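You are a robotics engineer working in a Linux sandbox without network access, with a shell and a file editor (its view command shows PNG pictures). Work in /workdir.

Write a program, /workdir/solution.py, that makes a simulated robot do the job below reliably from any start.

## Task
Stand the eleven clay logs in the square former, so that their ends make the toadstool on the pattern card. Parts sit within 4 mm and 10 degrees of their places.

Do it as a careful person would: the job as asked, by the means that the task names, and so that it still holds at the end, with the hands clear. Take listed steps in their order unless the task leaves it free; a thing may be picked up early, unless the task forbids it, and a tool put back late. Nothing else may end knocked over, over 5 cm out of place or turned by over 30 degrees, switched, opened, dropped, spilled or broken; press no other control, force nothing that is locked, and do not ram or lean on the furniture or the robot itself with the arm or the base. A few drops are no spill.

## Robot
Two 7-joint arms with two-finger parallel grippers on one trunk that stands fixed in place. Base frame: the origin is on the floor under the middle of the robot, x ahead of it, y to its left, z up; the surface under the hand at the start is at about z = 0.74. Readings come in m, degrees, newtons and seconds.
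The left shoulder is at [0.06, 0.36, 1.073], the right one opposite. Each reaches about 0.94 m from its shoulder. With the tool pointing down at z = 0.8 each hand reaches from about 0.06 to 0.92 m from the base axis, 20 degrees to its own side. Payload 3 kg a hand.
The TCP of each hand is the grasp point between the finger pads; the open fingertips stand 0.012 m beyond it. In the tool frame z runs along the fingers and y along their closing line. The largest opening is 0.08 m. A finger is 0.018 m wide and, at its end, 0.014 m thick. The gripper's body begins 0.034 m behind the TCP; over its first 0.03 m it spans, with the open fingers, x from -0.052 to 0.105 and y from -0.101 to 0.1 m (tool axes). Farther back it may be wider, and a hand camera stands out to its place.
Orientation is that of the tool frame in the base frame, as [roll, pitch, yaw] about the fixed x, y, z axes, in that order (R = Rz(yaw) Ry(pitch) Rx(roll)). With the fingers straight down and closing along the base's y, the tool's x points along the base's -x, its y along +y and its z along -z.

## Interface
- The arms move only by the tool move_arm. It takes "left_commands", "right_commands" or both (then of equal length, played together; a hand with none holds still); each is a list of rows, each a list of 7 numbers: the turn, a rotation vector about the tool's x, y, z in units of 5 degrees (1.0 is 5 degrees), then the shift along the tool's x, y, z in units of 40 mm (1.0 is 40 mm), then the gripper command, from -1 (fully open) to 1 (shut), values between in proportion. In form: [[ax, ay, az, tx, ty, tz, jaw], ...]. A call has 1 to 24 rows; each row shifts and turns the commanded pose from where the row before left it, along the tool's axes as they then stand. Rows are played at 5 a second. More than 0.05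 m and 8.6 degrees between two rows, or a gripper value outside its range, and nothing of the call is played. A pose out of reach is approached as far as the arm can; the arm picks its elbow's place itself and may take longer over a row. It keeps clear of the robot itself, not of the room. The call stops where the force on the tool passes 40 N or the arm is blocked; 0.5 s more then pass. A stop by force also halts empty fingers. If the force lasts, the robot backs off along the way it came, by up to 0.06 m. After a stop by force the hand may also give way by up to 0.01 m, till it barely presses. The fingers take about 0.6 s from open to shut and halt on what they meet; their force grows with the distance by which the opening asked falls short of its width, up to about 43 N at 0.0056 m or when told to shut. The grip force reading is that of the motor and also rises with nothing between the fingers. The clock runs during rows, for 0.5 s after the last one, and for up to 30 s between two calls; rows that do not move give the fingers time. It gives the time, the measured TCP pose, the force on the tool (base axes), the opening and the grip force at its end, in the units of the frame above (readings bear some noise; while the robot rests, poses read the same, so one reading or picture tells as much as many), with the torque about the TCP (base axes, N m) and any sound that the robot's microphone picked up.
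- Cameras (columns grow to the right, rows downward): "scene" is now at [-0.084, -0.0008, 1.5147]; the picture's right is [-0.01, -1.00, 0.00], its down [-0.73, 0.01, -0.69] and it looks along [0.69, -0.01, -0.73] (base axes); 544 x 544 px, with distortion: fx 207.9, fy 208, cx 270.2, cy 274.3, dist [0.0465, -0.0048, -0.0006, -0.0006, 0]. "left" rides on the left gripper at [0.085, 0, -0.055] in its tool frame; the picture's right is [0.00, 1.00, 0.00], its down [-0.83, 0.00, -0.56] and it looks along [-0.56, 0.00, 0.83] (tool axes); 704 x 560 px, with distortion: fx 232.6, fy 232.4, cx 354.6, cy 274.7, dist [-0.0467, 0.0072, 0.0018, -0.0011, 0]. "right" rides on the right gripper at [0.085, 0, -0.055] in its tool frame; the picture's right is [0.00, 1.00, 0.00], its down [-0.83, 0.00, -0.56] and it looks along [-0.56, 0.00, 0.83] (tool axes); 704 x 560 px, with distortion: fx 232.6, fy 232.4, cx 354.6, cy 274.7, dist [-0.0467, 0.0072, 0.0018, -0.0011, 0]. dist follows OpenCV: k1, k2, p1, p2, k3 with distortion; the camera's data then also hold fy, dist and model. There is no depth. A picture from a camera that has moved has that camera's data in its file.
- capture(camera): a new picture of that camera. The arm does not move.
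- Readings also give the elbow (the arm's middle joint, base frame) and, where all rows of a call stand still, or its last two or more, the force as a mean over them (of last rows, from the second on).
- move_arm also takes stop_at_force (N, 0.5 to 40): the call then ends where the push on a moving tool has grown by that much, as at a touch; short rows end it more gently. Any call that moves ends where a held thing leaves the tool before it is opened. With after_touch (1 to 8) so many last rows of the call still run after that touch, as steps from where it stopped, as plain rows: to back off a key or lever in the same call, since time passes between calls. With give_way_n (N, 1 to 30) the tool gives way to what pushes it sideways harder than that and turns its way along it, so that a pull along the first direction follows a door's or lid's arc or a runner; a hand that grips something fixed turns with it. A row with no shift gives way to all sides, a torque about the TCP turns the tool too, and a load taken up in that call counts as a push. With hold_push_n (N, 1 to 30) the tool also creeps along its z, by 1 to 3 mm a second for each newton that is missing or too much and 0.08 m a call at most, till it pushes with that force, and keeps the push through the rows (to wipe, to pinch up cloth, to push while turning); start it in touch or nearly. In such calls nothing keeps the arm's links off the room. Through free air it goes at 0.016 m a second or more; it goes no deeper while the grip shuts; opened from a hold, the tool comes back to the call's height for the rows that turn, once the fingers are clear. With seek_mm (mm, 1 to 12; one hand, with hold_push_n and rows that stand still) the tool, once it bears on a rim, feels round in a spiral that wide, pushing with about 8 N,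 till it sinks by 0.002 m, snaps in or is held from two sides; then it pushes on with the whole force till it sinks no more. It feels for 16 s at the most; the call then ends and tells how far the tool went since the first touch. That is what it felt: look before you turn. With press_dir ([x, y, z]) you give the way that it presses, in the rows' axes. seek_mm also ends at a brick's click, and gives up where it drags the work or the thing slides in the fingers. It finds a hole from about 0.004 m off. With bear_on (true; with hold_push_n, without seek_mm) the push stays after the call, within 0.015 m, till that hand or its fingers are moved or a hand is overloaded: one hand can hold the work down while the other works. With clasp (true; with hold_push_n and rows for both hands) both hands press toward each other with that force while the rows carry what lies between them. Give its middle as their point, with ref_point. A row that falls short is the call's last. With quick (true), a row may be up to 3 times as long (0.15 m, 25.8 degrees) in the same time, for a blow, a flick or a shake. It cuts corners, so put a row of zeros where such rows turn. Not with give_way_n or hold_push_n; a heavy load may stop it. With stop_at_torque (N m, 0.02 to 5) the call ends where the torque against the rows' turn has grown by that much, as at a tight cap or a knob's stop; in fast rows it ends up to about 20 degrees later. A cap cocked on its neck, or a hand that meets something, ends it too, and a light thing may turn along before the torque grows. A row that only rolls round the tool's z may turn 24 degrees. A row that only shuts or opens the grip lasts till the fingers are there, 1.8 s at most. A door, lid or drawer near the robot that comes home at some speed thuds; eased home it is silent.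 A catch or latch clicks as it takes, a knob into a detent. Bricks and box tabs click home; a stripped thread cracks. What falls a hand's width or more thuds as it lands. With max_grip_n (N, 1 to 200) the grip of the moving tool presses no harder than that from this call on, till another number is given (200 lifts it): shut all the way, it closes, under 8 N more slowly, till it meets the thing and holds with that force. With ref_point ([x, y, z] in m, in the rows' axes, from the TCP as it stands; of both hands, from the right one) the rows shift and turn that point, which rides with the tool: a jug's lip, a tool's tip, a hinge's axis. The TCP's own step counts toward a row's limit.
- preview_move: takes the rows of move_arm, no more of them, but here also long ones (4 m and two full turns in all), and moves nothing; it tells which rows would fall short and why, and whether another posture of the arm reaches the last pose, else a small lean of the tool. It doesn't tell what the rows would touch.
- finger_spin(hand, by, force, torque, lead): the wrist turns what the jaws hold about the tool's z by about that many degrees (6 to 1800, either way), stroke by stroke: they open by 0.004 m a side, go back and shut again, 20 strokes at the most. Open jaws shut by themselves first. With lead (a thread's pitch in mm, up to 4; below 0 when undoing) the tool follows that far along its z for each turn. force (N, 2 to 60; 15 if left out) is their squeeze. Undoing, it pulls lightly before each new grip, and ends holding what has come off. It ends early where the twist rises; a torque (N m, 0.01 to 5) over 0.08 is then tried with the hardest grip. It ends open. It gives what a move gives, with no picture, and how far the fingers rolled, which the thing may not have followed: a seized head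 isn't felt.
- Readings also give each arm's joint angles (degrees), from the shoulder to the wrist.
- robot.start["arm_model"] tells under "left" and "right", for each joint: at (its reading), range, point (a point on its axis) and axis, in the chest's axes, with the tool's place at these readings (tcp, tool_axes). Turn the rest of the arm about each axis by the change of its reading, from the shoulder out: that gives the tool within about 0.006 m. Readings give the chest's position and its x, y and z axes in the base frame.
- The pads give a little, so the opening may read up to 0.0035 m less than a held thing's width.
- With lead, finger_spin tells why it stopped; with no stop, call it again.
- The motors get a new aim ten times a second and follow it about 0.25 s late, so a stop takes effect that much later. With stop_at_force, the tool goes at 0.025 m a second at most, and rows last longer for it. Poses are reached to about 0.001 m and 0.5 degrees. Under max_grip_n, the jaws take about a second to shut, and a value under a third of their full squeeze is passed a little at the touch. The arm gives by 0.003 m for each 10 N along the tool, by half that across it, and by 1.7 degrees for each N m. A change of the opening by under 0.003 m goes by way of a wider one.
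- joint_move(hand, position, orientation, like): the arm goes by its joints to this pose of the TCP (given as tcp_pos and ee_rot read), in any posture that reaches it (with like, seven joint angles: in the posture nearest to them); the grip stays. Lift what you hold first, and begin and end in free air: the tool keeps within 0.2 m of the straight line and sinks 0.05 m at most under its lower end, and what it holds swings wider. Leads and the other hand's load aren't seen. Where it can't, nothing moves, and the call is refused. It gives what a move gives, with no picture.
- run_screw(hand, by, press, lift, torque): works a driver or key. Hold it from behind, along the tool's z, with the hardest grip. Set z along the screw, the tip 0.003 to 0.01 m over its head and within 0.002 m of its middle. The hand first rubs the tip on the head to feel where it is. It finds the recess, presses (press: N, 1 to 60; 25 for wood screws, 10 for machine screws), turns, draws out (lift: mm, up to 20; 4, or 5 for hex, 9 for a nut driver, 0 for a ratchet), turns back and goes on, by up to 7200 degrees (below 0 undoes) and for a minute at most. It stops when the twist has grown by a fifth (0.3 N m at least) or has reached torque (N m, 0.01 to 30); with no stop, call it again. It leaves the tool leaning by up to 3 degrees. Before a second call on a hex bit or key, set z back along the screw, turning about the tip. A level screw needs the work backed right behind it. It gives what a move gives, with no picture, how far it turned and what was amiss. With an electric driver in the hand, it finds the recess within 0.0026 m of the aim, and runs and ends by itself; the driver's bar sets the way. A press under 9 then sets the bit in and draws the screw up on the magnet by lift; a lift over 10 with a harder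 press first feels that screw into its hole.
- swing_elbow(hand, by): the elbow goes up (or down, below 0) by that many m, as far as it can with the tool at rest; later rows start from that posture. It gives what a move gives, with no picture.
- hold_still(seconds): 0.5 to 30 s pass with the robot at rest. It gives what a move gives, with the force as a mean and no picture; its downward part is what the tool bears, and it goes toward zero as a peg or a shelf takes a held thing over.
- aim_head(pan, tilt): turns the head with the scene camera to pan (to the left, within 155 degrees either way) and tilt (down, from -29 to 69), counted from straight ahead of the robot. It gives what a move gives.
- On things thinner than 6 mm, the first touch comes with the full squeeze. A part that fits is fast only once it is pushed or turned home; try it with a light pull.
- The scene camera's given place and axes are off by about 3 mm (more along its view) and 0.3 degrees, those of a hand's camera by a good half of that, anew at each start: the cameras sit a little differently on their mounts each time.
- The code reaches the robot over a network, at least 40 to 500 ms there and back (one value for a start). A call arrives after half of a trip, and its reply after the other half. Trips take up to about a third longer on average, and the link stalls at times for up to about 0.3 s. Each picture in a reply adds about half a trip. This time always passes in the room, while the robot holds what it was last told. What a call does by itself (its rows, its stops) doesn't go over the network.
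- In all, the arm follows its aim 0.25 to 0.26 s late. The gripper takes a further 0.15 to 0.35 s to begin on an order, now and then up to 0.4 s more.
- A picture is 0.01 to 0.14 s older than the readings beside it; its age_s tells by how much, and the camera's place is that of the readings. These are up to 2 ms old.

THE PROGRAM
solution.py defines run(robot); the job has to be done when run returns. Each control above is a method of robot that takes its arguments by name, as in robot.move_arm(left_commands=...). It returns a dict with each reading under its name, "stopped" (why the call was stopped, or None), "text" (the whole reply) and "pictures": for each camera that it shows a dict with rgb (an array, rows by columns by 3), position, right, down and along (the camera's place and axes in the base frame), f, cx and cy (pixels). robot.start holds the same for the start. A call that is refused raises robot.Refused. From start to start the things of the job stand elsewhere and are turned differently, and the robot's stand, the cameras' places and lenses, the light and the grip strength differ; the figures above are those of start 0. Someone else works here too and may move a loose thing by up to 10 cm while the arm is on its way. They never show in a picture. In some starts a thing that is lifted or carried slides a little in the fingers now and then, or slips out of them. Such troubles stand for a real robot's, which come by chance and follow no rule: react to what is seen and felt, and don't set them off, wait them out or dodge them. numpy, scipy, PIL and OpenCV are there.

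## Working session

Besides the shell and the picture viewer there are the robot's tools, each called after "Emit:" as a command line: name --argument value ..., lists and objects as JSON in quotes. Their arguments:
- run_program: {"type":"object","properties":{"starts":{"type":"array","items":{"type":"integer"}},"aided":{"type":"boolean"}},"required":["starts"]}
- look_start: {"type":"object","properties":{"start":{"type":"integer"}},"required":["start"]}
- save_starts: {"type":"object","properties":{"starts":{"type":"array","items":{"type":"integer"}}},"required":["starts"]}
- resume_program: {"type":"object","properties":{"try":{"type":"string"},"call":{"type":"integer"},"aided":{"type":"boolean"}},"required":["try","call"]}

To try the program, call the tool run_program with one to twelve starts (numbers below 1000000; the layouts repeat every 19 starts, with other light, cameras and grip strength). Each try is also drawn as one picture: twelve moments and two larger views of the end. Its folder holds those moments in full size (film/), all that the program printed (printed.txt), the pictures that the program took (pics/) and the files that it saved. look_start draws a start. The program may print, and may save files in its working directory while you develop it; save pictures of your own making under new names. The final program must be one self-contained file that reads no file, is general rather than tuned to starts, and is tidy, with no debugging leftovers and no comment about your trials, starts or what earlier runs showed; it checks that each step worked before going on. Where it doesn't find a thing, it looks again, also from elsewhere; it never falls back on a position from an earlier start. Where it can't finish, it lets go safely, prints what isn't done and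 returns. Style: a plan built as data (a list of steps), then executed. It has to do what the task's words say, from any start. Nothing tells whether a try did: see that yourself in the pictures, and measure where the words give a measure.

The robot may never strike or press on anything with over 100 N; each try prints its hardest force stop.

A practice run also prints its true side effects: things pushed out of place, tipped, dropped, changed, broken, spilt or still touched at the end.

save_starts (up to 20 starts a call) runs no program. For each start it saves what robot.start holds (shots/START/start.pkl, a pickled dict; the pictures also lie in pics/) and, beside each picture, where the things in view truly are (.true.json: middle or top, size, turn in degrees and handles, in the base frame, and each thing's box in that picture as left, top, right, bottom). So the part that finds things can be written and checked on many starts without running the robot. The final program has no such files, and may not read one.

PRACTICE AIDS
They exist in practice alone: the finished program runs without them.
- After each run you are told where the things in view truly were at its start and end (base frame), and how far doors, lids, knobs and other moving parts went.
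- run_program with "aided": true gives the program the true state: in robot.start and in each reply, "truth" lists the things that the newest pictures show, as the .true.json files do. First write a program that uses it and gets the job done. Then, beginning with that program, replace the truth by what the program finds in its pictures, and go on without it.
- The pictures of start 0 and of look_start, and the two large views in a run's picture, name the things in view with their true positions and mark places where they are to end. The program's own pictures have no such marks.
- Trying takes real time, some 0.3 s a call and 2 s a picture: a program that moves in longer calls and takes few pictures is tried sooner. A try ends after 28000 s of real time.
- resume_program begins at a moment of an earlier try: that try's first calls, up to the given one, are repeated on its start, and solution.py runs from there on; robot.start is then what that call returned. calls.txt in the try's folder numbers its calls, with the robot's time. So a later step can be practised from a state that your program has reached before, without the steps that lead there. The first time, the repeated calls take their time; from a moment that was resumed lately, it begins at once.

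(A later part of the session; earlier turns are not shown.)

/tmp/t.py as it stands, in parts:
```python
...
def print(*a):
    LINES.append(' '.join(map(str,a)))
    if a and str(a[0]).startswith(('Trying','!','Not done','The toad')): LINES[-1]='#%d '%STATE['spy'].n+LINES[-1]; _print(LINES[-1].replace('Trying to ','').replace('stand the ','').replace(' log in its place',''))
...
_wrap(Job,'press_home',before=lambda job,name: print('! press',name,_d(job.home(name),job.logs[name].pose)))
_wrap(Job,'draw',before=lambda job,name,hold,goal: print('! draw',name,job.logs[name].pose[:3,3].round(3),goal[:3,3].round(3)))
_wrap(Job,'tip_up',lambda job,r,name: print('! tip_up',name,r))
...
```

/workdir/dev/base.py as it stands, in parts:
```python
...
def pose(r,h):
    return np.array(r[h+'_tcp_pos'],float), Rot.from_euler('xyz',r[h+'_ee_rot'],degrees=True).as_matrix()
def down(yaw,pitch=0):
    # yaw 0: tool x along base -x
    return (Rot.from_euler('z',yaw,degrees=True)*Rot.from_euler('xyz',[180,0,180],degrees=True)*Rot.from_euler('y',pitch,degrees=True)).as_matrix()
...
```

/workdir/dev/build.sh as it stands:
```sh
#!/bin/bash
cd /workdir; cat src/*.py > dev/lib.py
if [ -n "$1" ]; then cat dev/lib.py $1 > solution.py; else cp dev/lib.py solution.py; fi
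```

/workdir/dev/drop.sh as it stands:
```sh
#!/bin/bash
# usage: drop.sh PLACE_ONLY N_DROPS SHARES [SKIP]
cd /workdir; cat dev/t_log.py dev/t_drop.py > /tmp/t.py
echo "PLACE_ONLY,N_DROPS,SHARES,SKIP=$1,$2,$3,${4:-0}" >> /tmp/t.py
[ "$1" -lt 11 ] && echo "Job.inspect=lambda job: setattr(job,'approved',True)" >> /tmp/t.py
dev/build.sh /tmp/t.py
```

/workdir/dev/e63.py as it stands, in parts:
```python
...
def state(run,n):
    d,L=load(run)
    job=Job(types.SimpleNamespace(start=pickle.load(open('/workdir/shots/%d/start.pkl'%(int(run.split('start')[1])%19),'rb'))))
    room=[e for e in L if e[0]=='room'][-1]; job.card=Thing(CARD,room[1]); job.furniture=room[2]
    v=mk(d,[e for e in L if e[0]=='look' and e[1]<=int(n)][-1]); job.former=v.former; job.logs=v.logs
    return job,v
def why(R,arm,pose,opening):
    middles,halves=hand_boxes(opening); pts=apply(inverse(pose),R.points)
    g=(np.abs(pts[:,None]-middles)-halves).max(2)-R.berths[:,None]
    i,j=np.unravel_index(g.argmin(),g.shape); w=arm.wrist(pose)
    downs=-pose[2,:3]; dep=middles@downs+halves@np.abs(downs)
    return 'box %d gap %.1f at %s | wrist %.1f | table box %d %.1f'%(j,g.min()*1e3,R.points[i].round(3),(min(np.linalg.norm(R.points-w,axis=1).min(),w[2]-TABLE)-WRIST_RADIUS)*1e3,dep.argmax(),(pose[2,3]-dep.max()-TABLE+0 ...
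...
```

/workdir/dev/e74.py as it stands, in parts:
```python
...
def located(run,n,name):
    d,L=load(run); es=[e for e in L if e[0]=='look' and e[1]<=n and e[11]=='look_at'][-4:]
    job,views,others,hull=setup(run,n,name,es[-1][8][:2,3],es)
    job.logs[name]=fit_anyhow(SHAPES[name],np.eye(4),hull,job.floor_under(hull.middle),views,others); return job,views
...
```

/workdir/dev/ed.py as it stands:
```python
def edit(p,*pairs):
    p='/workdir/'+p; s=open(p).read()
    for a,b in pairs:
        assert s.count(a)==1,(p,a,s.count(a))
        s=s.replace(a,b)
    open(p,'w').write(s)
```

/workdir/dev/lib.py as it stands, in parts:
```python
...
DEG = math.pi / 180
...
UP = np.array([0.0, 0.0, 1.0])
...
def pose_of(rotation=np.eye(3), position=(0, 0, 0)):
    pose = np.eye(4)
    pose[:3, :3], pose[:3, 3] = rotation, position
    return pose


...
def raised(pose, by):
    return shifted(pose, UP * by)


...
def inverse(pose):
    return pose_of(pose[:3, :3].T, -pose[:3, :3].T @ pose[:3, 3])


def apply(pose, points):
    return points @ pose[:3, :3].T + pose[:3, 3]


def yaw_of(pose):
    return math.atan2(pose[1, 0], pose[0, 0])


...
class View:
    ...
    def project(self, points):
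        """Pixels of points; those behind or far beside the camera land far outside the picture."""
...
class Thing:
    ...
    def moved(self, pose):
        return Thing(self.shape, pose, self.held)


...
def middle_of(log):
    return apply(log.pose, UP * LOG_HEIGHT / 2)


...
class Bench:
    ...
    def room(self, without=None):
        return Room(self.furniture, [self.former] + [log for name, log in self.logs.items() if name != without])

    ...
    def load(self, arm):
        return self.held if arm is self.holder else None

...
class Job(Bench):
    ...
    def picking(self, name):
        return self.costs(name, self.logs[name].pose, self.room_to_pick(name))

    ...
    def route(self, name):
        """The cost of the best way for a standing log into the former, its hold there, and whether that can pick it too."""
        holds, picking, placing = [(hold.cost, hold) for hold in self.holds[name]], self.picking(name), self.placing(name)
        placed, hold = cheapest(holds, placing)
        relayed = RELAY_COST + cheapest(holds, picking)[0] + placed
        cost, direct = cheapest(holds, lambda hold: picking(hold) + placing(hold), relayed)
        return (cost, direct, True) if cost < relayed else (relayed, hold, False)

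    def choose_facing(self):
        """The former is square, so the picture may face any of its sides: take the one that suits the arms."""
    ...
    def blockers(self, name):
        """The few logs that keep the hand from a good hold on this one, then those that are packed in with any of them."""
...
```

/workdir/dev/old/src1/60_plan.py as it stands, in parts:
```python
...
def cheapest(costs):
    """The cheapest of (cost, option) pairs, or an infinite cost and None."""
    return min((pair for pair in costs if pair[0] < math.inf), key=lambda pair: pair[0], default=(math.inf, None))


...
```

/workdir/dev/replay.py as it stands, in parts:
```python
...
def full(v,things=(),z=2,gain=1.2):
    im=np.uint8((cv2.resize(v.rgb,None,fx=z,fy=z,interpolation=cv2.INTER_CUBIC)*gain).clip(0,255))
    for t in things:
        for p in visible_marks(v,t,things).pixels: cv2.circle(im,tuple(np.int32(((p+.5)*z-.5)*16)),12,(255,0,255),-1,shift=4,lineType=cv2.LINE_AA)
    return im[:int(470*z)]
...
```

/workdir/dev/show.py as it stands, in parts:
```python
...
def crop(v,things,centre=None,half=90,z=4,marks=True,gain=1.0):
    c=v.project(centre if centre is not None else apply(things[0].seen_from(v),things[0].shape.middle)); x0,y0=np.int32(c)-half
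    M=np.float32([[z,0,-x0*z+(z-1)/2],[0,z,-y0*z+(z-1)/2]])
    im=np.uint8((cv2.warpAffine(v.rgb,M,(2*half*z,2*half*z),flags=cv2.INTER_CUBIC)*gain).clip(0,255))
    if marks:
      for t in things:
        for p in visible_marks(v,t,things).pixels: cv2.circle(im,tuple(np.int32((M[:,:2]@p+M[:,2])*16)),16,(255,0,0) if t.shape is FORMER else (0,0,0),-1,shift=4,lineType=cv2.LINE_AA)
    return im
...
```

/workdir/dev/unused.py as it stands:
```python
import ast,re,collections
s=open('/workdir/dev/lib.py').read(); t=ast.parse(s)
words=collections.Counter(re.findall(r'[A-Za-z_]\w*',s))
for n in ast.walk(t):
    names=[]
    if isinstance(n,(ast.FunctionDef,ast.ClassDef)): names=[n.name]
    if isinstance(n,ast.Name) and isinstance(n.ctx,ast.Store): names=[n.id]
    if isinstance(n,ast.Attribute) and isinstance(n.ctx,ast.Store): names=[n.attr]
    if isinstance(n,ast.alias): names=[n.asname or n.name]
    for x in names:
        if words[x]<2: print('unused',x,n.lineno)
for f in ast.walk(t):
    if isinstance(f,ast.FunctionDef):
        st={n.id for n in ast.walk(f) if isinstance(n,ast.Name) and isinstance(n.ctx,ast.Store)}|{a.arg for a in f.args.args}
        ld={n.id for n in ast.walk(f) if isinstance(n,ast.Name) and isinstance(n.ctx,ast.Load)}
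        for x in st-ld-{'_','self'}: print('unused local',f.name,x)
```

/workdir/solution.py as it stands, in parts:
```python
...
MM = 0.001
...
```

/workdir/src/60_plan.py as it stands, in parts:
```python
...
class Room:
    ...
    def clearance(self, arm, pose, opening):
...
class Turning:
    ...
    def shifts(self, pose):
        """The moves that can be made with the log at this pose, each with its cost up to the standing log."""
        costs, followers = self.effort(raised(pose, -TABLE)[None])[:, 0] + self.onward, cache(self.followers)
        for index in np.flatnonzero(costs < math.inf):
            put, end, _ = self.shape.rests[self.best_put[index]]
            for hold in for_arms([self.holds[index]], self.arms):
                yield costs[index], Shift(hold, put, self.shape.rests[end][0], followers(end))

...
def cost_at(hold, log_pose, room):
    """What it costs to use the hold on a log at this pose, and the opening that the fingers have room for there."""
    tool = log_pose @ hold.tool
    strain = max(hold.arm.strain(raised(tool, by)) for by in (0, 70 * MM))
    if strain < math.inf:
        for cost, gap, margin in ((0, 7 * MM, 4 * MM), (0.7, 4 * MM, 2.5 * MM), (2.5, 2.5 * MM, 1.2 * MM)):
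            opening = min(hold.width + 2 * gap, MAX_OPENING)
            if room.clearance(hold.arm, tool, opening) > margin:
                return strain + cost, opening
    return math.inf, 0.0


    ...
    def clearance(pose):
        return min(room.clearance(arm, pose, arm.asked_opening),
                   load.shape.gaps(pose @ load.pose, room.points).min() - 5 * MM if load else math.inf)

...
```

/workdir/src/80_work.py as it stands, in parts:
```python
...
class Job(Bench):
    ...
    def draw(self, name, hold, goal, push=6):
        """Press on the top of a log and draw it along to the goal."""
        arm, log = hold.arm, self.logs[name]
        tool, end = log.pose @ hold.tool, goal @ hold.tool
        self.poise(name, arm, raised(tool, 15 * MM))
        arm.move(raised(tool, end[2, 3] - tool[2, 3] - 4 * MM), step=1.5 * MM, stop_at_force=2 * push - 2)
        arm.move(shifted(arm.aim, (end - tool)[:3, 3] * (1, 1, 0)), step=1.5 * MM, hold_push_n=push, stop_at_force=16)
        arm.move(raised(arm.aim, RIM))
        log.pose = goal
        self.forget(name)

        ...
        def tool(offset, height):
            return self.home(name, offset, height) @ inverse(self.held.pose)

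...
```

```bash
cd /workdir; sed -i "s/before=lambda job,name,hold,goal: print('! draw'/before=lambda job,name,hold,goal,push=6: print('! draw',push/" dev/t_log.py; cat dev/t_log.py dev/t_end.py > /tmp/t.py; dev/build.sh /tmp/t.py; grep -n "! draw" solution.py
```

```text
2072:_wrap(Job,'draw',before=lambda job,name,hold,goal,push=6: print('! draw',push,name,job.logs[name].pose[:3,3].round(3),goal[:3,3].round(3)))
```

Emit:
resume_program --try "053_start129" --call 138 --aided true

```text
start 129: the program ran to its end; ended at 755 s after 146 calls; force stops 0; side effects: none; picture: runs/056_start129/film.png
truly, at the start (base frame, m): square cane former middle [0.749, 0.052, 0.756], turned -20.0 degrees; dark green clay log middle [0.547, 0.026, 0.76], turned 176.0 degrees; light green clay log middle [0.679, 0.225, 0.76], turned -22.0 degrees; small blue clay log middle [0.606, 0.186, 0.76], turned -65.0 degrees; cream clay log middle [0.754, -0.073, 0.76], turned -94.0 degrees; large blue clay log middle [0.884, -0.024, 0.76], turned -59.0 degrees; brown clay log middle [0.871, 0.183, 0.76], turned 117.0 degrees; small red clay log middle [0.73, 0.235, 0.76], turned 110.0 degrees; large red clay log middle [0.768, -0.182, 0.76], turned 101.0 degrees; medium red clay log middle [0.815, -0.094, 0.76], turned -40.0 degrees; yellow clay log middle [0.681, -0.093, 0.76], turned -63.0 degrees; curved blue clay log middle [0.771, -0.29, 0.76], turned 143.0 degrees; tiny purple toadstool middle [0.569, 0.362, 0.758], turned -90.0 degrees; tiny yellow toadstool middle [0.582, 0.427, 0.758], turned -90.0 degrees; stone well middle [0.637, 0.36, 0.75], turned -90.0 degrees; orange snail middle [0.646, 0.433, 0.756], turned -70.0 degrees
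truly, at the end (base frame, m): square cane former middle [0.749, 0.052, 0.756], turned -20.0 degrees; dark green clay log middle [0.547, 0.026, 0.76], turned 176.0 degrees; light green clay log middle [0.679, 0.225, 0.76], turned -22.0 degrees; small blue clay log middle [0.636, 0.094, 0.76], turned -91.0 degrees; cream clay log middle [0.728, 0.049, 0.76], turned -165.0 degrees; large blue clay log middle [0.884, -0.024, 0.76], turned -59.0 degrees; brown clay log middle [0.75, 0.053, 0.77], turned -109.0 degrees; small red clay log middle [0.774, 0.07, 0.77], turned -110.0 degrees; large red clay log middle [0.77, 0.046, 0.77], turned -110.0 degrees; medium red clay log middle [0.759, 0.027, 0.77], turned -109.0 degrees; yellow clay log middle [0.681, -0.093, 0.76], turned -63.0 degrees; curved blue clay log middle [0.771, -0.29, 0.76], turned 143.0 degrees; pattern card middle [1.033, 0.006, 0.873], turned -90.0 degrees; blue garden seat middle [0.699, 0.36, 0.755], turned -102.0 degrees; stone well middle [0.637, 0.36, 0.75], turned -90.0 degrees; baking pin middle [0.722, -0.385, 0.818], turned -90.0 degrees
#28 ! mount [ 83.78464705  -0.40887512 -53.1551201 ] 0.811652293227211
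#50 ! draw 2 small blue [0.741 0.084 0.759] [0.75  0.105 0.759]
#80 ! draw 2 cream [0.72  0.055 0.759] [0.706 0.079 0.759]
#94 ! draw 2 cream [0.72  0.057 0.759] [0.707 0.084 0.759]
#108 ! blockers cream ['brown', 'medium red', 'small red', 'large red']
#108 have no log astray in the former or hemmed in: no grip reaches the cream log.
#117 ! blockers cream ['brown', 'medium red', 'small red', 'large red']
#117 have no log astray in the former or hemmed in: no grip reaches the cream log.
#126 ! blockers cream ['brown', 'medium red', 'small red', 'large red']
#126 have no log astray in the former or hemmed in: no grip reaches the cream log.
#135 ! blockers cream ['brown', 'medium red', 'small red', 'large red']
#135 have no log astray in the former or hemmed in: no grip reaches the cream log.
#144 Not done: have no log astray in the former or hemmed in.
```

```bash
cd /workdir; grep -E "identify|pick|STOP|! " runs/056_start129/log.txt | cut -c1-170; python - <<'E'
import pickle
L=pickle.load(open('runs/056_start129/log.pkl','rb'))
for e in L:
    if e[0]=='move' and (80<=e[1]<=86 or 94<=e[1]<=100): print(e[1],e[2],e[3],e[4],e[5],e[6],e[8] and e[8][:50])
from PIL import Image
import glob, numpy as np
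fs=sorted(glob.glob(f'runs/056_start129/pics/*.png')); print(len(fs),fs[-30:])
rows=[np.hstack([np.array(Image.open(f).crop((235,155,475,395)).resize((330,330),Image.LANCZOS))[...,:3] for f in g]) for g in (fs[-24:-20],fs[-4:])]
Image.fromarray(np.vstack(rows)).save('v/a.png')
E
```

```text
#28 ! mount [ 83.78464705  -0.40887512 -53.1551201 ] 0.811652293227211
#39 identify blue [0.749 0.053] 4 True 4s small blue 0.72 centre [-0.2 -0.2 -0.4] tilt 52 vs 52
#50 identify cream [0.749 0.053] 4 True 3s cream 0.71 centre [-0.2  0.6  0. ] tilt 56 vs 56
#50 ! draw 2 small blue [0.741 0.084 0.759] [0.75  0.105 0.759]
   #55 STOP stopped in row 9 (left hand): touch [0.7374, 0.0708, 0.8065] [0.2, 0.8, 0.0] []
#66 identify blue [0.749 0.053] 4 True 3s small blue 0.65 (0.2 0.2 0.0|0.0 0.0 0.7)
#67 pick small blue left rough cost 6.4 pitch 0 roll 0 w 26.6 closing [-0.98  0.21  0.  ] put lean 0 put pitch 0
   #76 STOP stopped in row 5 (left hand): touch [0.6346, 0.0961, 0.7853] [0.3, -0.4, -0.5] []
#80 ! draw 2 cream [0.72  0.055 0.759] [0.706 0.079 0.759]
   #82 STOP stopped in row 8 (left hand): touch [0.727, 0.0396, 0.8026] [0.3, 0.9, -0.7] []
#94 identify cream [0.749 0.053] 4 True 3s cream 0.70 centre [-0.1  0.6  1.4] tilt 58 vs 58
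#94 ! draw 2 cream [0.72  0.057 0.759] [0.707 0.084 0.759]
   #96 STOP stopped in row 8 (left hand): touch [0.7264, 0.0406, 0.8018] [-0.7, 0.1, -0.7] []
#108 identify cream [0.749 0.053] 4 True 3s cream 0.70 centre [ 0.4 -0.   0.9] tilt 90 vs 89
#108 ! blockers cream ['brown', 'medium red', 'small red', 'large red']
#117 identify cream [0.749 0.053] 4 True 3s cream 0.75 centre [0.7 0.1 1.2] tilt 90 vs 90
#117 ! blockers cream ['brown', 'medium red', 'small red', 'large red']
#126 identify cream [0.749 0.053] 4 True 3s cream 0.74 centre [ 0.4 -0.   1. ] tilt 90 vs 90
#126 ! blockers cream ['brown', 'medium red', 'small red', 'large red']
#135 identify cream [0.749 0.053] 4 True 3s cream 0.74 centre [0.5 0.1 1. ] tilt 90 vs 90
#135 ! blockers cream ['brown', 'medium red', 'small red', 'large red']
#144 identify cream [0.749 0.053] 4 True 3s cream 0.73 centre [0.6 0.  0.9] tilt 90 vs 90
81 left [0.7271, 0.0381, 0.8124] [179.9, -0.2, -150.9] 0.0242 [-0.5, 0.3, 0.3] None
82 left [0.727, 0.0396, 0.8026] [179.9, -0.3, -151.0] 0.0002 [0.3, 0.9, -0.7] stopped in row 8 (left hand): the force on the too
83 left [0.7129, 0.0638, 0.7901] [179.9, -0.2, -151.0] 0.0002 [0.0, -0.1, 0.1] None
84 left [0.7129, 0.0637, 0.7901] [179.9, -0.2, -151.0] 0.0002 [0.6, -0.2, -0.7] None
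85 left [0.7125, 0.0655, 0.8222] [180.0, -0.2, -151.0] 0.0002 [-0.2, 0.2, 0.8] None
86 left [0.7463, 0.0524, 0.8482] [179.9, -0.1, 27.1] 0.0801 [0.4, -0.5, 0.4] None
95 left [0.7254, 0.0428, 0.8115] [180.0, 0.1, -155.1] 0.0 [-0.8, -0.2, -0.3] None
96 left [0.7264, 0.0406, 0.8018] [180.0, 0.0, -155.1] 0.0 [-0.7, 0.1, -0.7] stopped in row 8 (left hand): the force on the too
97 left [0.7136, 0.0676, 0.7846] [-180.0, 0.1, -154.6] 0.0 [0.1, -0.8, -0.6] None
98 left [0.7136, 0.0675, 0.7847] [-180.0, 0.1, -154.6] 0.0 [0.7, -0.4, 0.2] None
99 left [0.7134, 0.0677, 0.8185] [-180.0, 0.1, -154.6] 0.0 [0.8, -1.0, -0.1] None
100 left [0.7468, 0.053, 0.8478] [-180.0, 0.1, 26.2] 0.08 [0.3, 0.4, -0.3] None
53 ['runs/056_start129/pics/242_left.png', 'runs/056_start129/pics/244_left.png', 'runs/056_start129/pics/246_left.png', 'runs/056_start129/pics/250_left.png', 'runs/056_start129/pics/255_left.png', 'runs/056_start129/pics/261_left.png', 'runs/056_start129/pics/270_left.png', 'runs/056_start129/pics/272_left.png', 'runs/056_start129/pics/274_left.png', 'runs/056_start129/pics/276_left.png', 'runs/056_start129/pics/285_left.png', 'runs/056_start129/pics/287_left.png', 'runs/056_start129/pics/289_left.png', 'runs/056_start129/pics/292_left.png', 'runs/056_start129/pics/296_left.png', 'runs/056_start129/pics/298_left.png', 'runs/056_start129/pics/300_left.png', 'runs/056_start129/pics/302_left.png', 'runs/056_start129/pics/306_left.png', 'runs/056_start129/pics/308_left.png', 'runs/056_start129/pics/310_left.png', 'runs/056_start129/pics/312_left.png', 'runs/056_start129/pics/316_left.png', 'runs/056_start129/pics/318_left.png', 'runs/056_start129/pics/320_left.png', 'runs/056_start129/pics/322_left.png', 'runs/056_start129/pics/326_left.png', 'runs/056_start129/pics/328_left.png', 'runs/056_start129/pics/330_left.png',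 'runs/056_start129/pics/332_left.png']
```

View /workdir/v/a.png

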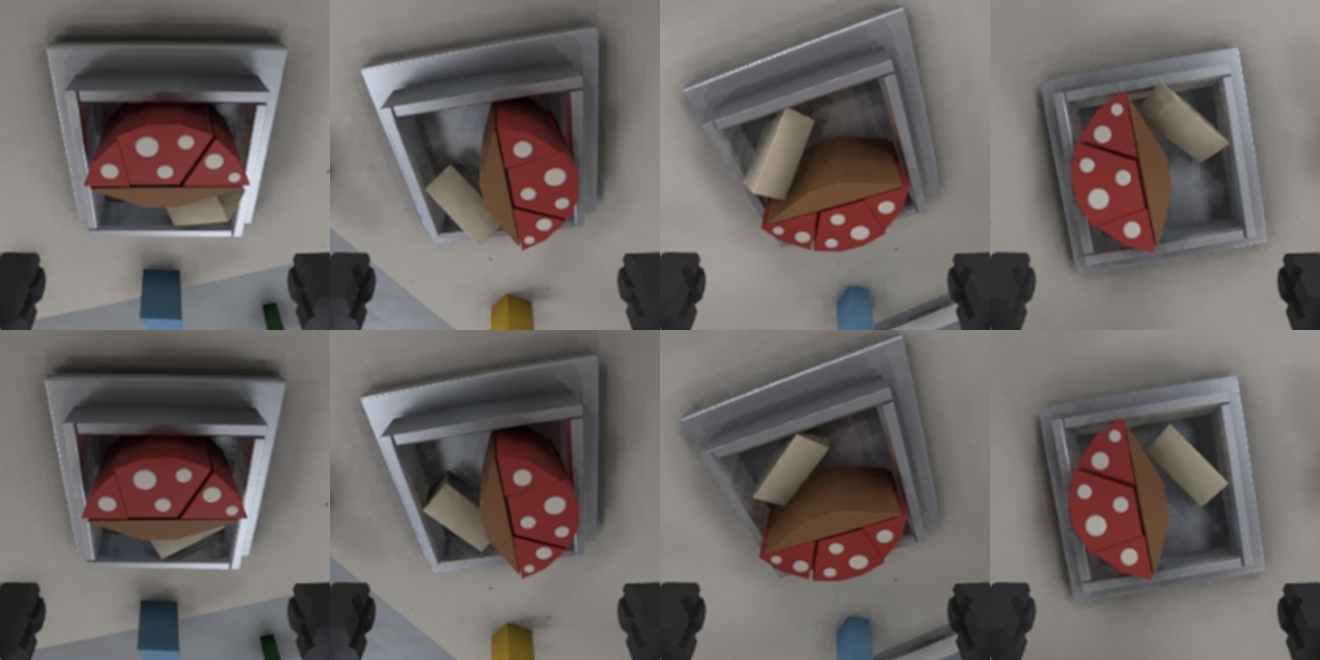

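```bash
cd /workdir; export OMP_NUM_THREADS=1; python - <<'E'
import sys; sys.path.insert(0,'dev'); from ed import edit
edit('src/80_work.py',
('''end[2, 3] - tool[2, 3] - 4 * MM), step=1.5 * MM, stop_at_force=2 * push - 2)''','''end[2, 3] - tool[2, 3] - push / 1.5 * MM), step=1.5 * MM, stop_at_force=push + 4)'''))
E
dev/drop.sh 6 "['small blue']" "[0.9,0.95]" 0; echo "CAP=260" >> solution.py; tail -3 solution.py; nproc
```

```text
PLACE_ONLY,N_DROPS,SHARES,SKIP=6,['small blue'],[0.9,0.95],0
Job.inspect=lambda job: setattr(job,'approved',True)
CAP=260
1
```

Emit:
run_program --starts '[126,129,133,134]' --aided true

```text
start 126: the program ran to its end; ended at 601 s after 260 calls; force stops 0; side effects: none; picture: runs/057_start126/film.png
truly, at the start (base frame, m): square cane former middle [0.626, -0.081, 0.756], turned 13.0 degrees; dark green clay log middle [0.647, -0.354, 0.76], turned 108.0 degrees; light green clay log middle [0.664, 0.029, 0.76], turned 21.0 degrees; small blue clay log middle [0.483, 0.051, 0.76], turned -127.0 degrees; cream clay log middle [0.745, -0.044, 0.76], turned -153.0 degrees; large blue clay log middle [0.729, -0.193, 0.76], turned -104.0 degrees; brown clay log middle [0.715, 0.034, 0.76], turned -69.0 degrees; small red clay log middle [0.558, -0.18, 0.76], turned 76.0 degrees; large red clay log middle [0.477, -0.104, 0.76], turned -68.0 degrees; medium red clay log middle [0.628, -0.274, 0.76], turned -98.0 degrees; yellow clay log middle [0.592, 0.024, 0.76], turned -167.0 degrees; curved blue clay log middle [0.51, -0.181, 0.76], turned 35.0 degrees; blue garden seat middle [0.599, 0.26, 0.755], turned -102.0 degrees; picket fence middle [0.652, 0.257, 0.755], turned -84.0 degrees; rose arch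 middle [0.605, 0.334, 0.768], turned -82.0 degrees; stone well middle [0.537, 0.26, 0.75], turned -90.0 degrees
truly, at the end (base frame, m): square cane former middle [0.626, -0.081, 0.756], turned 13.0 degrees; dark green clay log middle [0.647, -0.354, 0.76], turned 108.0 degrees; light green clay log middle [0.67, 0.039, 0.76], turned 7.0 degrees; small blue clay log middle [0.428, -0.066, 0.748], turned -132.0 degrees; cream clay log middle [0.612, -0.08, 0.77], turned -77.0 degrees; large blue clay log middle [0.729, -0.193, 0.76], turned -104.0 degrees; brown clay log middle [0.627, -0.08, 0.77], turned -77.0 degrees; small red clay log middle [0.638, -0.051, 0.77], turned -77.0 degrees; large red clay log middle [0.647, -0.075, 0.77], turned -77.0 degrees; medium red clay log middle [0.649, -0.096, 0.77], turned -76.0 degrees; yellow clay log middle [0.575, 0.024, 0.741], turned -114.0 degrees; curved blue clay log middle [0.51, -0.181, 0.76], turned 35.0 degrees; garden base middle [0.582, 0.512, 0.753], turned -90.0 degrees; tiny purple toadstool middle [0.469, 0.262, 0.758], turned -90.0 degrees; tiny orange toadstool middle [0.432, 0.397, 0.758], turned -90.0 degrees; rose arch middle [0.605, 0.334, 0.768], turned -82.0 degrees
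#110 ! dropped small blue 0.95 20
#111 small blue: the small blue log slipped out of the fingers.
#199 ! ends small blue lean 0 true tilt 0
#209 small blue: the small blue log has moved in the fingers.
#227 small blue: the small blue log slipped out of the fingers.
Traceback (most recent call last):
  File "solution.py", line 2088, in run
    try: _run(spy)
         ~~~~^^^^^
  File "solution.py", line 2008, in run
    execute(plan, robot.Refused)
    ~~~~~~~^^^^^^^^^^^^^^^^^^^^^
  File "solution.py", line 1996, in execute
    step.act()
    ~~~~~~~~^^
  File "solution.py", line 1934, in advance
    elif not self.move_on_table(name, [hold] if hold else []):
             ~~~~~~~~~~~~~~~~~~^^^^^^^^^^^^^^^^^^^^^^^^^^^^^^
  File "solution.py", line 1766, in move_on_table
    self.pick(name, shift)
    ~~~~~~~~~^^^^^^^^^^^^^
  File "solution.py", line 2046, in g
    r=f(self,*a,**k)
  File "solution.py", line 1702, in pick
    arm.set_opening(0, max_grip_n=SQUEEZE)
    ~~~~~~~~~~~~~~~^^^^^^^^^^^^^^^^^^^^^^^
  File "solution.py", line 971, in set_opening
    self.play([self.aim] * 2, **options)
    ~~~~~~~~~^^^^^^^^^^^^^^^^^^^^^^^^^^^
  File "solution.py", line 934, in play
    self.read(self.robot.move_arm(**{f"{self.hand}_commands": rows[first:first + 24]}, **options))
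              ~~~~~~~~~~~~~~~~~~~^^^^^^^^^^^^^^^^^^^^^^^^^^^^^^^^^^^^^^^^^^^^^^^^^^^^^^^^^^^^^^^^
  File "solution.py", line 2030, in move_arm
    assert s.n<CAP,'cap'
           ^^^^^^^
AssertionError: cap

start 129: the program ran to its end; ended at 636 s after 256 calls; force stops 0; side effects: none; picture: runs/057_start129/film.png
truly, at the start (base frame, m): square cane former middle [0.749, 0.052, 0.756], turned -20.0 degrees; dark green clay log middle [0.547, 0.026, 0.76], turned 176.0 degrees; light green clay log middle [0.679, 0.225, 0.76], turned -22.0 degrees; small blue clay log middle [0.606, 0.186, 0.76], turned -65.0 degrees; cream clay log middle [0.754, -0.073, 0.76], turned -94.0 degrees; large blue clay log middle [0.884, -0.024, 0.76], turned -59.0 degrees; brown clay log middle [0.871, 0.183, 0.76], turned 117.0 degrees; small red clay log middle [0.73, 0.235, 0.76], turned 110.0 degrees; large red clay log middle [0.768, -0.182, 0.76], turned 101.0 degrees; medium red clay log middle [0.815, -0.094, 0.76], turned -40.0 degrees; yellow clay log middle [0.681, -0.093, 0.76], turned -63.0 degrees; curved blue clay log middle [0.771, -0.29, 0.76], turned 143.0 degrees; tiny purple toadstool middle [0.569, 0.362, 0.758], turned -90.0 degrees; tiny yellow toadstool middle [0.582, 0.427, 0.758], turned -90.0 degrees; stone well middle [0.637, 0.36, 0.75], turned -90.0 degrees; orange snail middle [0.646, 0.433, 0.756], turned -70.0 degrees
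truly, at the end (base frame, m): square cane former middle [0.749, 0.052, 0.756], turned -20.0 degrees; dark green clay log middle [0.547, 0.026, 0.76], turned 176.0 degrees; light green clay log middle [0.679, 0.225, 0.76], turned -22.0 degrees; small blue clay log middle [0.74, 0.042, 0.764], turned -26.0 degrees; cream clay log middle [0.635, 0.097, 0.76], turned 180.0 degrees; large blue clay log middle [0.884, -0.024, 0.76], turned -59.0 degrees; brown clay log middle [0.61, 0.187, 0.76], turned -120.0 degrees; small red clay log middle [0.778, 0.07, 0.77], turned -112.0 degrees; large red clay log middle [0.558, 0.095, 0.76], turned -120.0 degrees; medium red clay log middle [0.76, 0.026, 0.77], turned -114.0 degrees; yellow clay log middle [0.681, -0.093, 0.76], turned -63.0 degrees; curved blue clay log middle [0.771, -0.29, 0.76], turned 143.0 degrees; tiny orange toadstool middle [0.532, 0.497, 0.758], turned -90.0 degrees; tiny yellow toadstool middle [0.582, 0.427, 0.758], turned -90.0 degrees; orange snail middle [0.646, 0.433, 0.756], turned -70.0 degrees; garden base middle [0.682, 0.612, 0.753], turned -90.0 degrees
#120 ! dropped small blue 0.95 20
#121 small blue: the small blue log slipped out of the fingers.
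#159 ! blockers small blue ['brown', 'large red', 'medium red', 'small red']
#174 ! blockers small blue ['large red', 'medium red', 'small red']
#187 ! draw 6 small blue [0.742 0.089 0.762] [0.747 0.06  0.762]
#204 have no log astray in the former or hemmed in: the fingers met something at the small blue log.
#219 have no log astray in the former or hemmed in: the fingers met something at the small blue log.
#232 have no log astray in the former or hemmed in: the fingers met something at the small blue log.
#247 have no log astray in the former or hemmed in: the fingers met something at the small blue log.
#256 Not done: have no log astray in the former or hemmed in; brown; large red; cream; small blue; check the finished picture.

start 133: the program ran to its end; ended at 684 s after 258 calls; force stops 0; side effects: none; picture: runs/057_start133/film.png
truly, at the start (base frame, m): square cane former middle [0.712, 0.007, 0.756], turned 70.0 degrees; dark green clay log middle [0.583, -0.153, 0.76], turned -179.0 degrees; light green clay log middle [0.696, -0.138, 0.76], turned -43.0 degrees; small blue clay log middle [0.821, 0.219, 0.76], turned 35.0 degrees; cream clay log middle [0.606, -0.015, 0.76], turned 57.0 degrees; large blue clay log middle [0.478, 0.032, 0.76], turned -125.0 degrees; brown clay log middle [0.636, 0.218, 0.76], turned -69.0 degrees; small red clay log middle [0.611, -0.283, 0.76], turned 115.0 degrees; large red clay log middle [0.542, 0.023, 0.76], turned -4.0 degrees; medium red clay log middle [0.756, -0.169, 0.76], turned -27.0 degrees; yellow clay log middle [0.756, 0.186, 0.76], turned 151.0 degrees; curved blue clay log middle [0.616, 0.149, 0.76], turned 79.0 degrees; rose arch middle [0.605, 0.434, 0.768],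 turned -82.0 degrees; blue garden seat middle [0.599, 0.36, 0.755], turned -102.0 degrees; orange snail middle [0.546, 0.434, 0.756], turned -70.0 degrees; stone well middle [0.537, 0.36, 0.75], turned -90.0 degrees
truly, at the end (base frame, m): square cane former middle [0.712, 0.007, 0.756], turned 70.0 degrees; dark green clay log middle [0.583, -0.153, 0.76], turned -179.0 degrees; light green clay log middle [0.696, -0.138, 0.76], turned -43.0 degrees; small blue clay log middle [0.712, 0.031, 0.77], turned -109.0 degrees; cream clay log middle [0.699, 0.015, 0.77], turned -108.0 degrees; large blue clay log middle [0.478, 0.032, 0.76], turned -125.0 degrees; brown clay log middle [0.712, 0.006, 0.77], turned -111.0 degrees; small red clay log middle [0.737, 0.024, 0.77], turned -109.0 degrees; large red clay log middle [0.732, 0.0, 0.77], turned -109.0 degrees; medium red clay log middle [0.722, -0.018, 0.77], turned -110.0 degrees; yellow clay log middle [0.756, 0.186, 0.76], turned 151.0 degrees; curved blue clay log middle [0.616, 0.149, 0.76], turned 79.0 degrees; garden base middle [0.582, 0.612, 0.753], turned -90.0 degrees; rose arch middle [0.605, 0.434, 0.768], turned -82.0 degrees; orange snail middle [0.546, 0.434, 0.756], turned -70.0 degrees; steel baking rack middle [0.672, -0.535, 0.763], turned -90.0 degrees
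#110 ! dropped small blue 0.9 20
#112 small blue: the small blue log slipped out of the fingers.
#133 small blue: the small blue log is not as it was.
#192 ! ends small blue lean 180 true tilt 180
#241 ! ends small blue lean 0 true tilt 0
#258 The toadstool stands in the former.

start 134: the program ran to its end; ended at 521 s after 239 calls; force stops 0; side effects: none; picture: runs/057_start134/film.png
truly, at the start (base frame, m): square cane former middle [0.578, -0.189, 0.756], turned -118.0 degrees; dark green clay log middle [0.739, 0.027, 0.76], turned 144.0 degrees; light green clay log middle [0.664, -0.027, 0.76], turned -132.0 degrees; small blue clay log middle [0.695, 0.151, 0.76], turned 175.0 degrees; cream clay log middle [0.54, 0.202, 0.76], turned 55.0 degrees; large blue clay log middle [0.747, -0.281, 0.76], turned 88.0 degrees; brown clay log middle [0.574, 0.08, 0.76], turned 103.0 degrees; small red clay log middle [0.72, -0.092, 0.76], turned 173.0 degrees; large red clay log middle [0.734, 0.226, 0.76], turned 178.0 degrees; medium red clay log middle [0.794, -0.192, 0.76], turned -116.0 degrees; yellow clay log middle [0.593, -0.035, 0.76], turned 151.0 degrees; curved blue clay log middle [0.649, 0.02, 0.76], turned -86.0 degrees; baking pin middle [0.622, -0.385, 0.818], turned -90.0 degrees; baking pin middle [0.672, -0.385, 0.818], turned -90.0 degrees; drilled pin block middle [0.672, -0.385, 0.754], turned -90.0 degrees; baking pin middle [0.722, -0.385, 0.818], turned -90.0 degrees
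truly, at the end (base frame, m): square cane former middle [0.578, -0.189, 0.756], turned -118.0 degrees; dark green clay log middle [0.739, 0.027, 0.76], turned 144.0 degrees; light green clay log middle [0.664, -0.027, 0.76], turned -132.0 degrees; small blue clay log middle [0.552, -0.189, 0.77], turned -29.0 degrees; cream clay log middle [0.568, -0.2, 0.77], turned -27.0 degrees; large blue clay log middle [0.747, -0.281, 0.76], turned 88.0 degrees; brown clay log middle [0.579, -0.188, 0.77], turned -29.0 degrees; small red clay log middle [0.564, -0.16, 0.77], turned -29.0 degrees; large red clay log middle [0.587, -0.169, 0.77], turned -28.0 degrees; medium red clay log middle [0.604, -0.182, 0.77], turned -29.0 degrees; yellow clay log middle [0.58, -0.022, 0.76], turned -177.0 degrees; curved blue clay log middle [0.68, 0.02, 0.753], turned -88.0 degrees; garden base middle [0.582, 0.612, 0.753], turned -90.0 degrees; rose arch middle [0.605, 0.434, 0.768], turned -82.0 degrees; steel baking rack middle [0.672, -0.535, 0.763], turned -90.0 degrees; orange snail middle [0.546, 0.434, 0.756], turned -70.0 degrees
#113 ! dropped small blue 0.95 15
#116 small blue: the small blue log slipped out of the fingers.
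#162 ! ends yellow lean 0 true tilt 0
#192 ! ends small blue lean 0 true tilt 0
#202 small blue: the small blue log has moved in the fingers.
#239 The toadstool stands in the former.
```

```bash
cd /workdir; export OMP_NUM_THREADS=1; sed -n '/^#187/,$p' runs/057_start129/log.txt | grep -E "identify|pick|STOP|! |measure small blue 1" | cut -c1-190; cd dev; cat > e81.py <<'E'
from e74 import *
from e63 import why
run='057_start129'; d,L=load(run)
for n in (199,213):
    job,views=located(run,n,'small blue'); log=job.logs['small blue']
    P=inverse(job.former.pose)@log.pose; print('mid',middle_of(log.moved(P))*1e3,'axis',P[:3,2]); C=apply(P,log.shape.corners)*1e3; print(C.min(0),C.max(0))
    for e in L:
        if e[0]=='move' and n<e[1]<n+8 and e[8]:
            T=pose_of(Rotation.from_euler('xyz',e[4],degrees=True).as_matrix(),e[3]); Q=inverse(job.former.pose)@T
            print(e[1],e[3],e[4],e[5],e[6],e[7],Q[:3,3]*1e3,yaw_of(Q)/DEG,why(job.room(),job.arms[e[2]=='right'],T,e[5]))
ims=[]
for v in views:
    c=np.int32(v.project(job.former.pose[:3,3]+UP*0.02)); z=3
    im=np.pad(full(v,[log],z),((400,400),(400,400),(0,0))); ims.append(im[c[1]*z+150:c[1]*z+650,c[0]*z+150:c[0]*z+650])
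Image.fromarray(np.hstack(ims)).resize((1400,350)).save('/workdir/v/a.png')
E
python e81.py
```

```text
#187 ! draw 6 small blue [0.742 0.089 0.762] [0.747 0.06  0.762]
   #189 STOP stopped in row 13 (left hand): touch [0.7342, 0.0717, 0.7907] [-0.1, -0.3, 1.0] []
#199 identify blue [0.749 0.053] 4 True 1s small blue 0.74 centre [-0.1 -0.2  0.4] tilt 90 vs 90
#200 pick small blue left rough cost 1.2 pitch 16 roll 0 w 25.9 closing [-1.  0.  0.] put lean 90 put pitch 16
   #202 measure small blue 1 0.79 err centre [0.1 0.3 0.4] tilt 90 vs 90 at (17.4 5.3 12.3|71.9 65.0 65.0)
   #203 STOP stopped in row 2 (left hand): touch [0.7446, 0.0541, 0.8012] [0.8, -0.3, 0.0] []
#213 identify blue [0.749 0.053] 4 True 1s small blue 0.78 centre [-0.  -0.3  0.4] tilt 90 vs 90
#214 pick small blue left rough cost 1.2 pitch -16 roll -0 w 25.9 closing [ 1. -0. -0.] put lean 90 put pitch -16
   #217 measure small blue 1 0.74 err centre [ 0.  -0.6  0.4] tilt 90 vs 90 at (18.4 5.4 12.3|71.9 65.1 65.1)
   #218 STOP stopped in row 2 (left hand): touch [0.7482, 0.0544, 0.8003] [-0.5, 1.4, 1.1] []
#227 identify blue [0.749 0.053] 4 True 1s small blue 0.77 centre [-0.1 -0.4  0.4] tilt 90 vs 90
#228 pick small blue left rough cost 1.2 pitch 16 roll 0 w 25.9 closing [-1.  0.  0.] put lean 90 put pitch 16
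   #230 measure small blue 1 0.75 err centre [-0.   0.4  0.4] tilt 90 vs 90 at (17.2 5.2 12.3|72.0 64.9 64.9)
   #231 STOP stopped in row 2 (left hand): touch [0.7466, 0.0537, 0.8004] [0.5, 0.3, 0.5] []
#241 identify blue [0.749 0.053] 4 True 1s small blue 0.72 centre [-0.3 -0.2  0.4] tilt 90 vs 90
#242 pick small blue left rough cost 1.2 pitch -16 roll -0 w 25.9 closing [ 1. -0. -0.] put lean 90 put pitch -16
   #245 measure small blue 1 0.72 err centre [-0.3 -0.5  0.4] tilt 90 vs 90 at (18.4 5.0 12.3|71.8 65.2 65.2)
   #246 STOP stopped in row 2 (left hand): touch [0.7464, 0.0555, 0.8002] [-0.6, -0.4, 0.1] []
#255 identify blue [0.749 0.053] 4 True 1s small blue 0.76 centre [-0.3 -0.   0.4] tilt 90 vs 90
mid [13.07 -7.3  22.27] axis [ 0.99 -0.12  0.  ]
[ -8.05 -20.33  10.  ] [34.7  10.05 38.73]
203 [0.7446, 0.0541, 0.8012] [-179.9, -16.0, -116.4] 0.031 [0.8, -0.3, 0.0] [0.01, -0.02, 0.04] [ 0.12 -4.91 61.2 ] -6.210025254391216 box 3 gap 0.2 at [0.76 0.04 0.79] | wrist 164.0 | table box 0 50.1
mid [13.1  -6.83 22.27] axis [ 0.99 -0.1   0.  ]
[ -7.9  -19.58  10.  ] [34.54 10.26 38.73]
218 [0.7482, 0.0544, 0.8003] [-179.9, 16.1, 64.0] 0.0311 [-0.5, 1.4, 1.1] [0.03, -0.03, -0.02] [-1.43 -1.36 60.3 ] 174.32525389663286 box 0 gap 0.1 at [0.76 0.04 0.79] | wrist 164.1 | table box 0 49.2
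```

View /workdir/v/a.png

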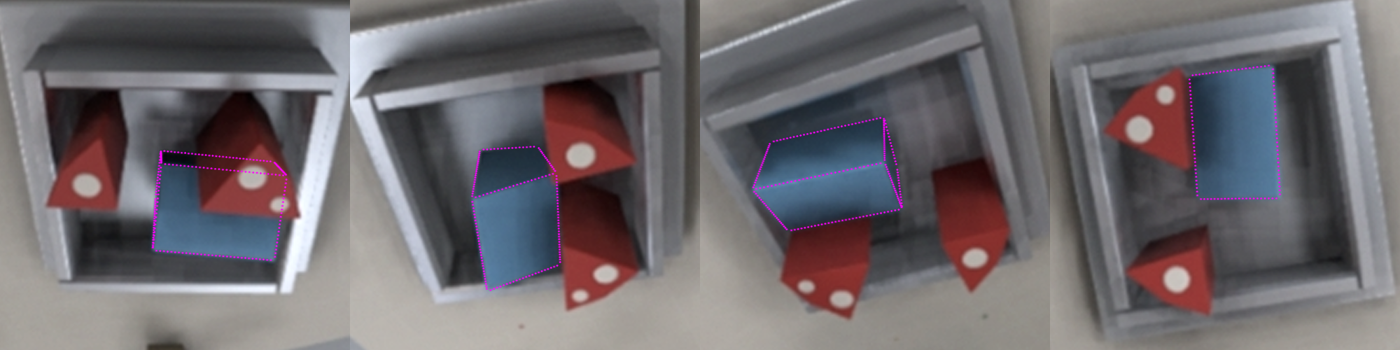

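```bash
cd /workdir; export OMP_NUM_THREADS=1; python - <<'E'
import sys; sys.path.insert(0,'dev'); from ed import edit
edit('src/60_plan.py',
('''and the opening that the fingers have room for there."""''','''and the opening that the fingers have room for on the way down."""'''),
('''            if room.clearance(hold.arm, tool, opening) > margin:''','''            if all(room.clearance(hold.arm, raised(tool, by * MM), opening) > margin for by in (0, 10, 20, 30)):'''))
E
dev/build.sh; awk 'length>130' src/*.py; python dev/unused.py; cd dev; cat > e82.py <<'E'
from e74 import *
job,views=located('057_start129',199,'small blue')
for name in ('small blue','medium red','small red'):
    t=time.time(); pk=job.picking(name); c,s=cheapest(job.shifts(name),lambda s:pk(s.hold)); print(name,'grip',c,time.time()-t, s and (s.hold.width,math.asin((job.logs[name].pose@s.hold.tool)[2,0])/DEG))
print(job.blockers('small blue'))
for run in ('057_start133','057_start134','057_start126'):
    job,v=state(run,24); t=time.time(); job.choose_facing(); print(run,time.time()-t,{n:round(float(job.route(n)[0]),1) for n in job.logs})
E
python e82.py; ls e4*.py e5*.py; head -30 e52.py | cut -c1-200
```

```text
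small blue grip inf 2.6490275859832764 None
medium red grip 0.2507509030903891 0.00739598274230957 (np.float64(0.02267248900506937), 0.3378679978848168)
small red grip 0.4433474554127367 0.0038738250732421875 (np.float64(0.02245942543539023), -0.4080651341446609)
['medium red', 'small red']
057_start133 0.4671339988708496 {'large red': 0.0, 'small red': 0.6, 'medium red': 0.9, 'brown': 0.0, 'light green': 0.0, 'dark green': 0.2, 'yellow': 0.7, 'curved blue': 0.6, 'small blue': 0.3, 'large blue': 0.1, 'cream': 0.1}
057_start134 1.3923039436340332 {'curved blue': 2.6, 'small blue': 1.6, 'large blue': 1.5, 'cream': 1.3, 'brown': 0.5, 'yellow': 0.0, 'large red': 1.2, 'small red': 0.0, 'medium red': 3.0, 'dark green': 1.2, 'light green': 0.0}
057_start126 0.3966507911682129 {'yellow': 0.1, 'cream': 0.0, 'light green': 0.2, 'large red': 0.0, 'small red': 1.2, 'medium red': 0.0, 'dark green': 0.0, 'curved blue': 0.0, 'small blue': 0.3, 'large blue': 0.0}
e4.py
e40.py
e41.py
e42.py
e43.py
e44.py
e45.py
e46.py
e47.py
e48.py
e49.py
e5.py
e50.py
e51.py
e52.py
from replay import *
import sys
def flips(s,tol=1.8*MM):
    c=[(s.gaps(f,s.corners).max(),f) for a in angles(180,1) for f in [pose_of(turn(level(a)*math.pi),UP*LOG_HEIGHT)]]
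    g,f=min(c,key=lambda p:p[0]); return f if g<tol else None
F={n:flips(s) for n,s in SHAPES.items()}
R=[]
for pat in sys.argv[1:]:
  groups=[]
  for v in looks(pat,lambda e:e[-1]=='look_at'):
    if groups and groups[-1][-1].run==v.run and v.n-groups[-1][-1].n<5 and len(groups[-1])<4: groups[-1].append(v)
    else: groups.append([v])
  for vs in groups:
    v=vs[0]; T={}
    for w in vs: T.update(w.truth)
    mid=np.mean([apply(w.camera,UP*.16) for w in vs],0)
    for name in F:
        if F[name] is None or name not in T or T[name]['tilt']>3: continue
        tp=tpose(T[name]); s=SHAPES[name]
        if abs(tp[2,3]-TABLE)>.002 or np.linalg.norm(mid[:2]-tp[:2,3])>.07 or len(vs)<3: continue
        tp[2,3]=TABLE
        others=[t for t in v.things if t.shape is not s and not t.held]
        g=best_fit(s,[tp],vs,others).pose
        good=best_fit(s,[g],vs,others); bad=best_fit(s,[g@F[name]],vs,others)
        R.append((name,good.score-bad.score,np.linalg.norm(mid[:2]-tp[:2,3])))
for n in F:
    a=np.array([r[1] for r in R if r[0]==n])
    if len(a): print('%-12s'%n,np.sort(a))
```

```bash
cd /workdir/dev; export OMP_NUM_THREADS=1; cat > e83.py <<'E'
from e63 import *
import importlib.util
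def mod(p):
    s=importlib.util.spec_from_file_location('m'+p[-4],p); m=importlib.util.module_from_spec(s); sys.modules[s.name]=m; s.loader.exec_module(m); return m
seen={}
for d in sorted(glob.glob('/workdir/runs/0[3-5]*/log.pkl'),reverse=True):
    run=d.split('/')[-2]; k=int(run.split('start')[1])%19
    if k in seen: continue
    L=pickle.load(open(d,'rb'))
    if any(e[0]=='resumed' for e in L): continue
    es=[e for e in L if e[0]=='look' and len(e[10])==11 and e[7]]
    if es: seen[k]=(run,es[0][1])
for k,(run,n) in sorted(seen.items()):
    job,v=state(run,n); job.choose_facing(); c={n:float(job.route(n)[0]) for n in job.logs}
    print(k,run,'sum %.1f max %.1f'%(sum(c.values()),max(c.values())),max(c,key=c.get))
E
timeout 200 python e83.py
```

```text
0 057_start133 sum 3.5 max 0.9 medium red
1 057_start134 sum 12.9 max 3.0 medium red
5 050_start119 sum 9.5 max 4.5 large blue
6 051_start120 sum 29.0 max 14.3 large blue
7 050_start121 sum 9.6 max 3.1 large blue
8 050_start122 sum 8.5 max 2.7 medium red
9 051_start123 sum 24.3 max 10.8 small blue
10 051_start124 sum 6.8 max 2.5 small blue
11 051_start125 sum 18.4 max 15.0 light green
12 057_start126 sum 2.0 max 1.2 small red
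13 051_start127 sum 4.3 max 2.3 yellow
14 053_start128 sum 8.3 max 1.5 light green
15 057_start129 sum 25.8 max 7.4 large blue
16 053_start130 sum 32.4 max 16.9 dark green
17 053_start131 sum 4.3 max 1.8 large red
18 053_start132 sum 29.2 max 10.9 cream
```

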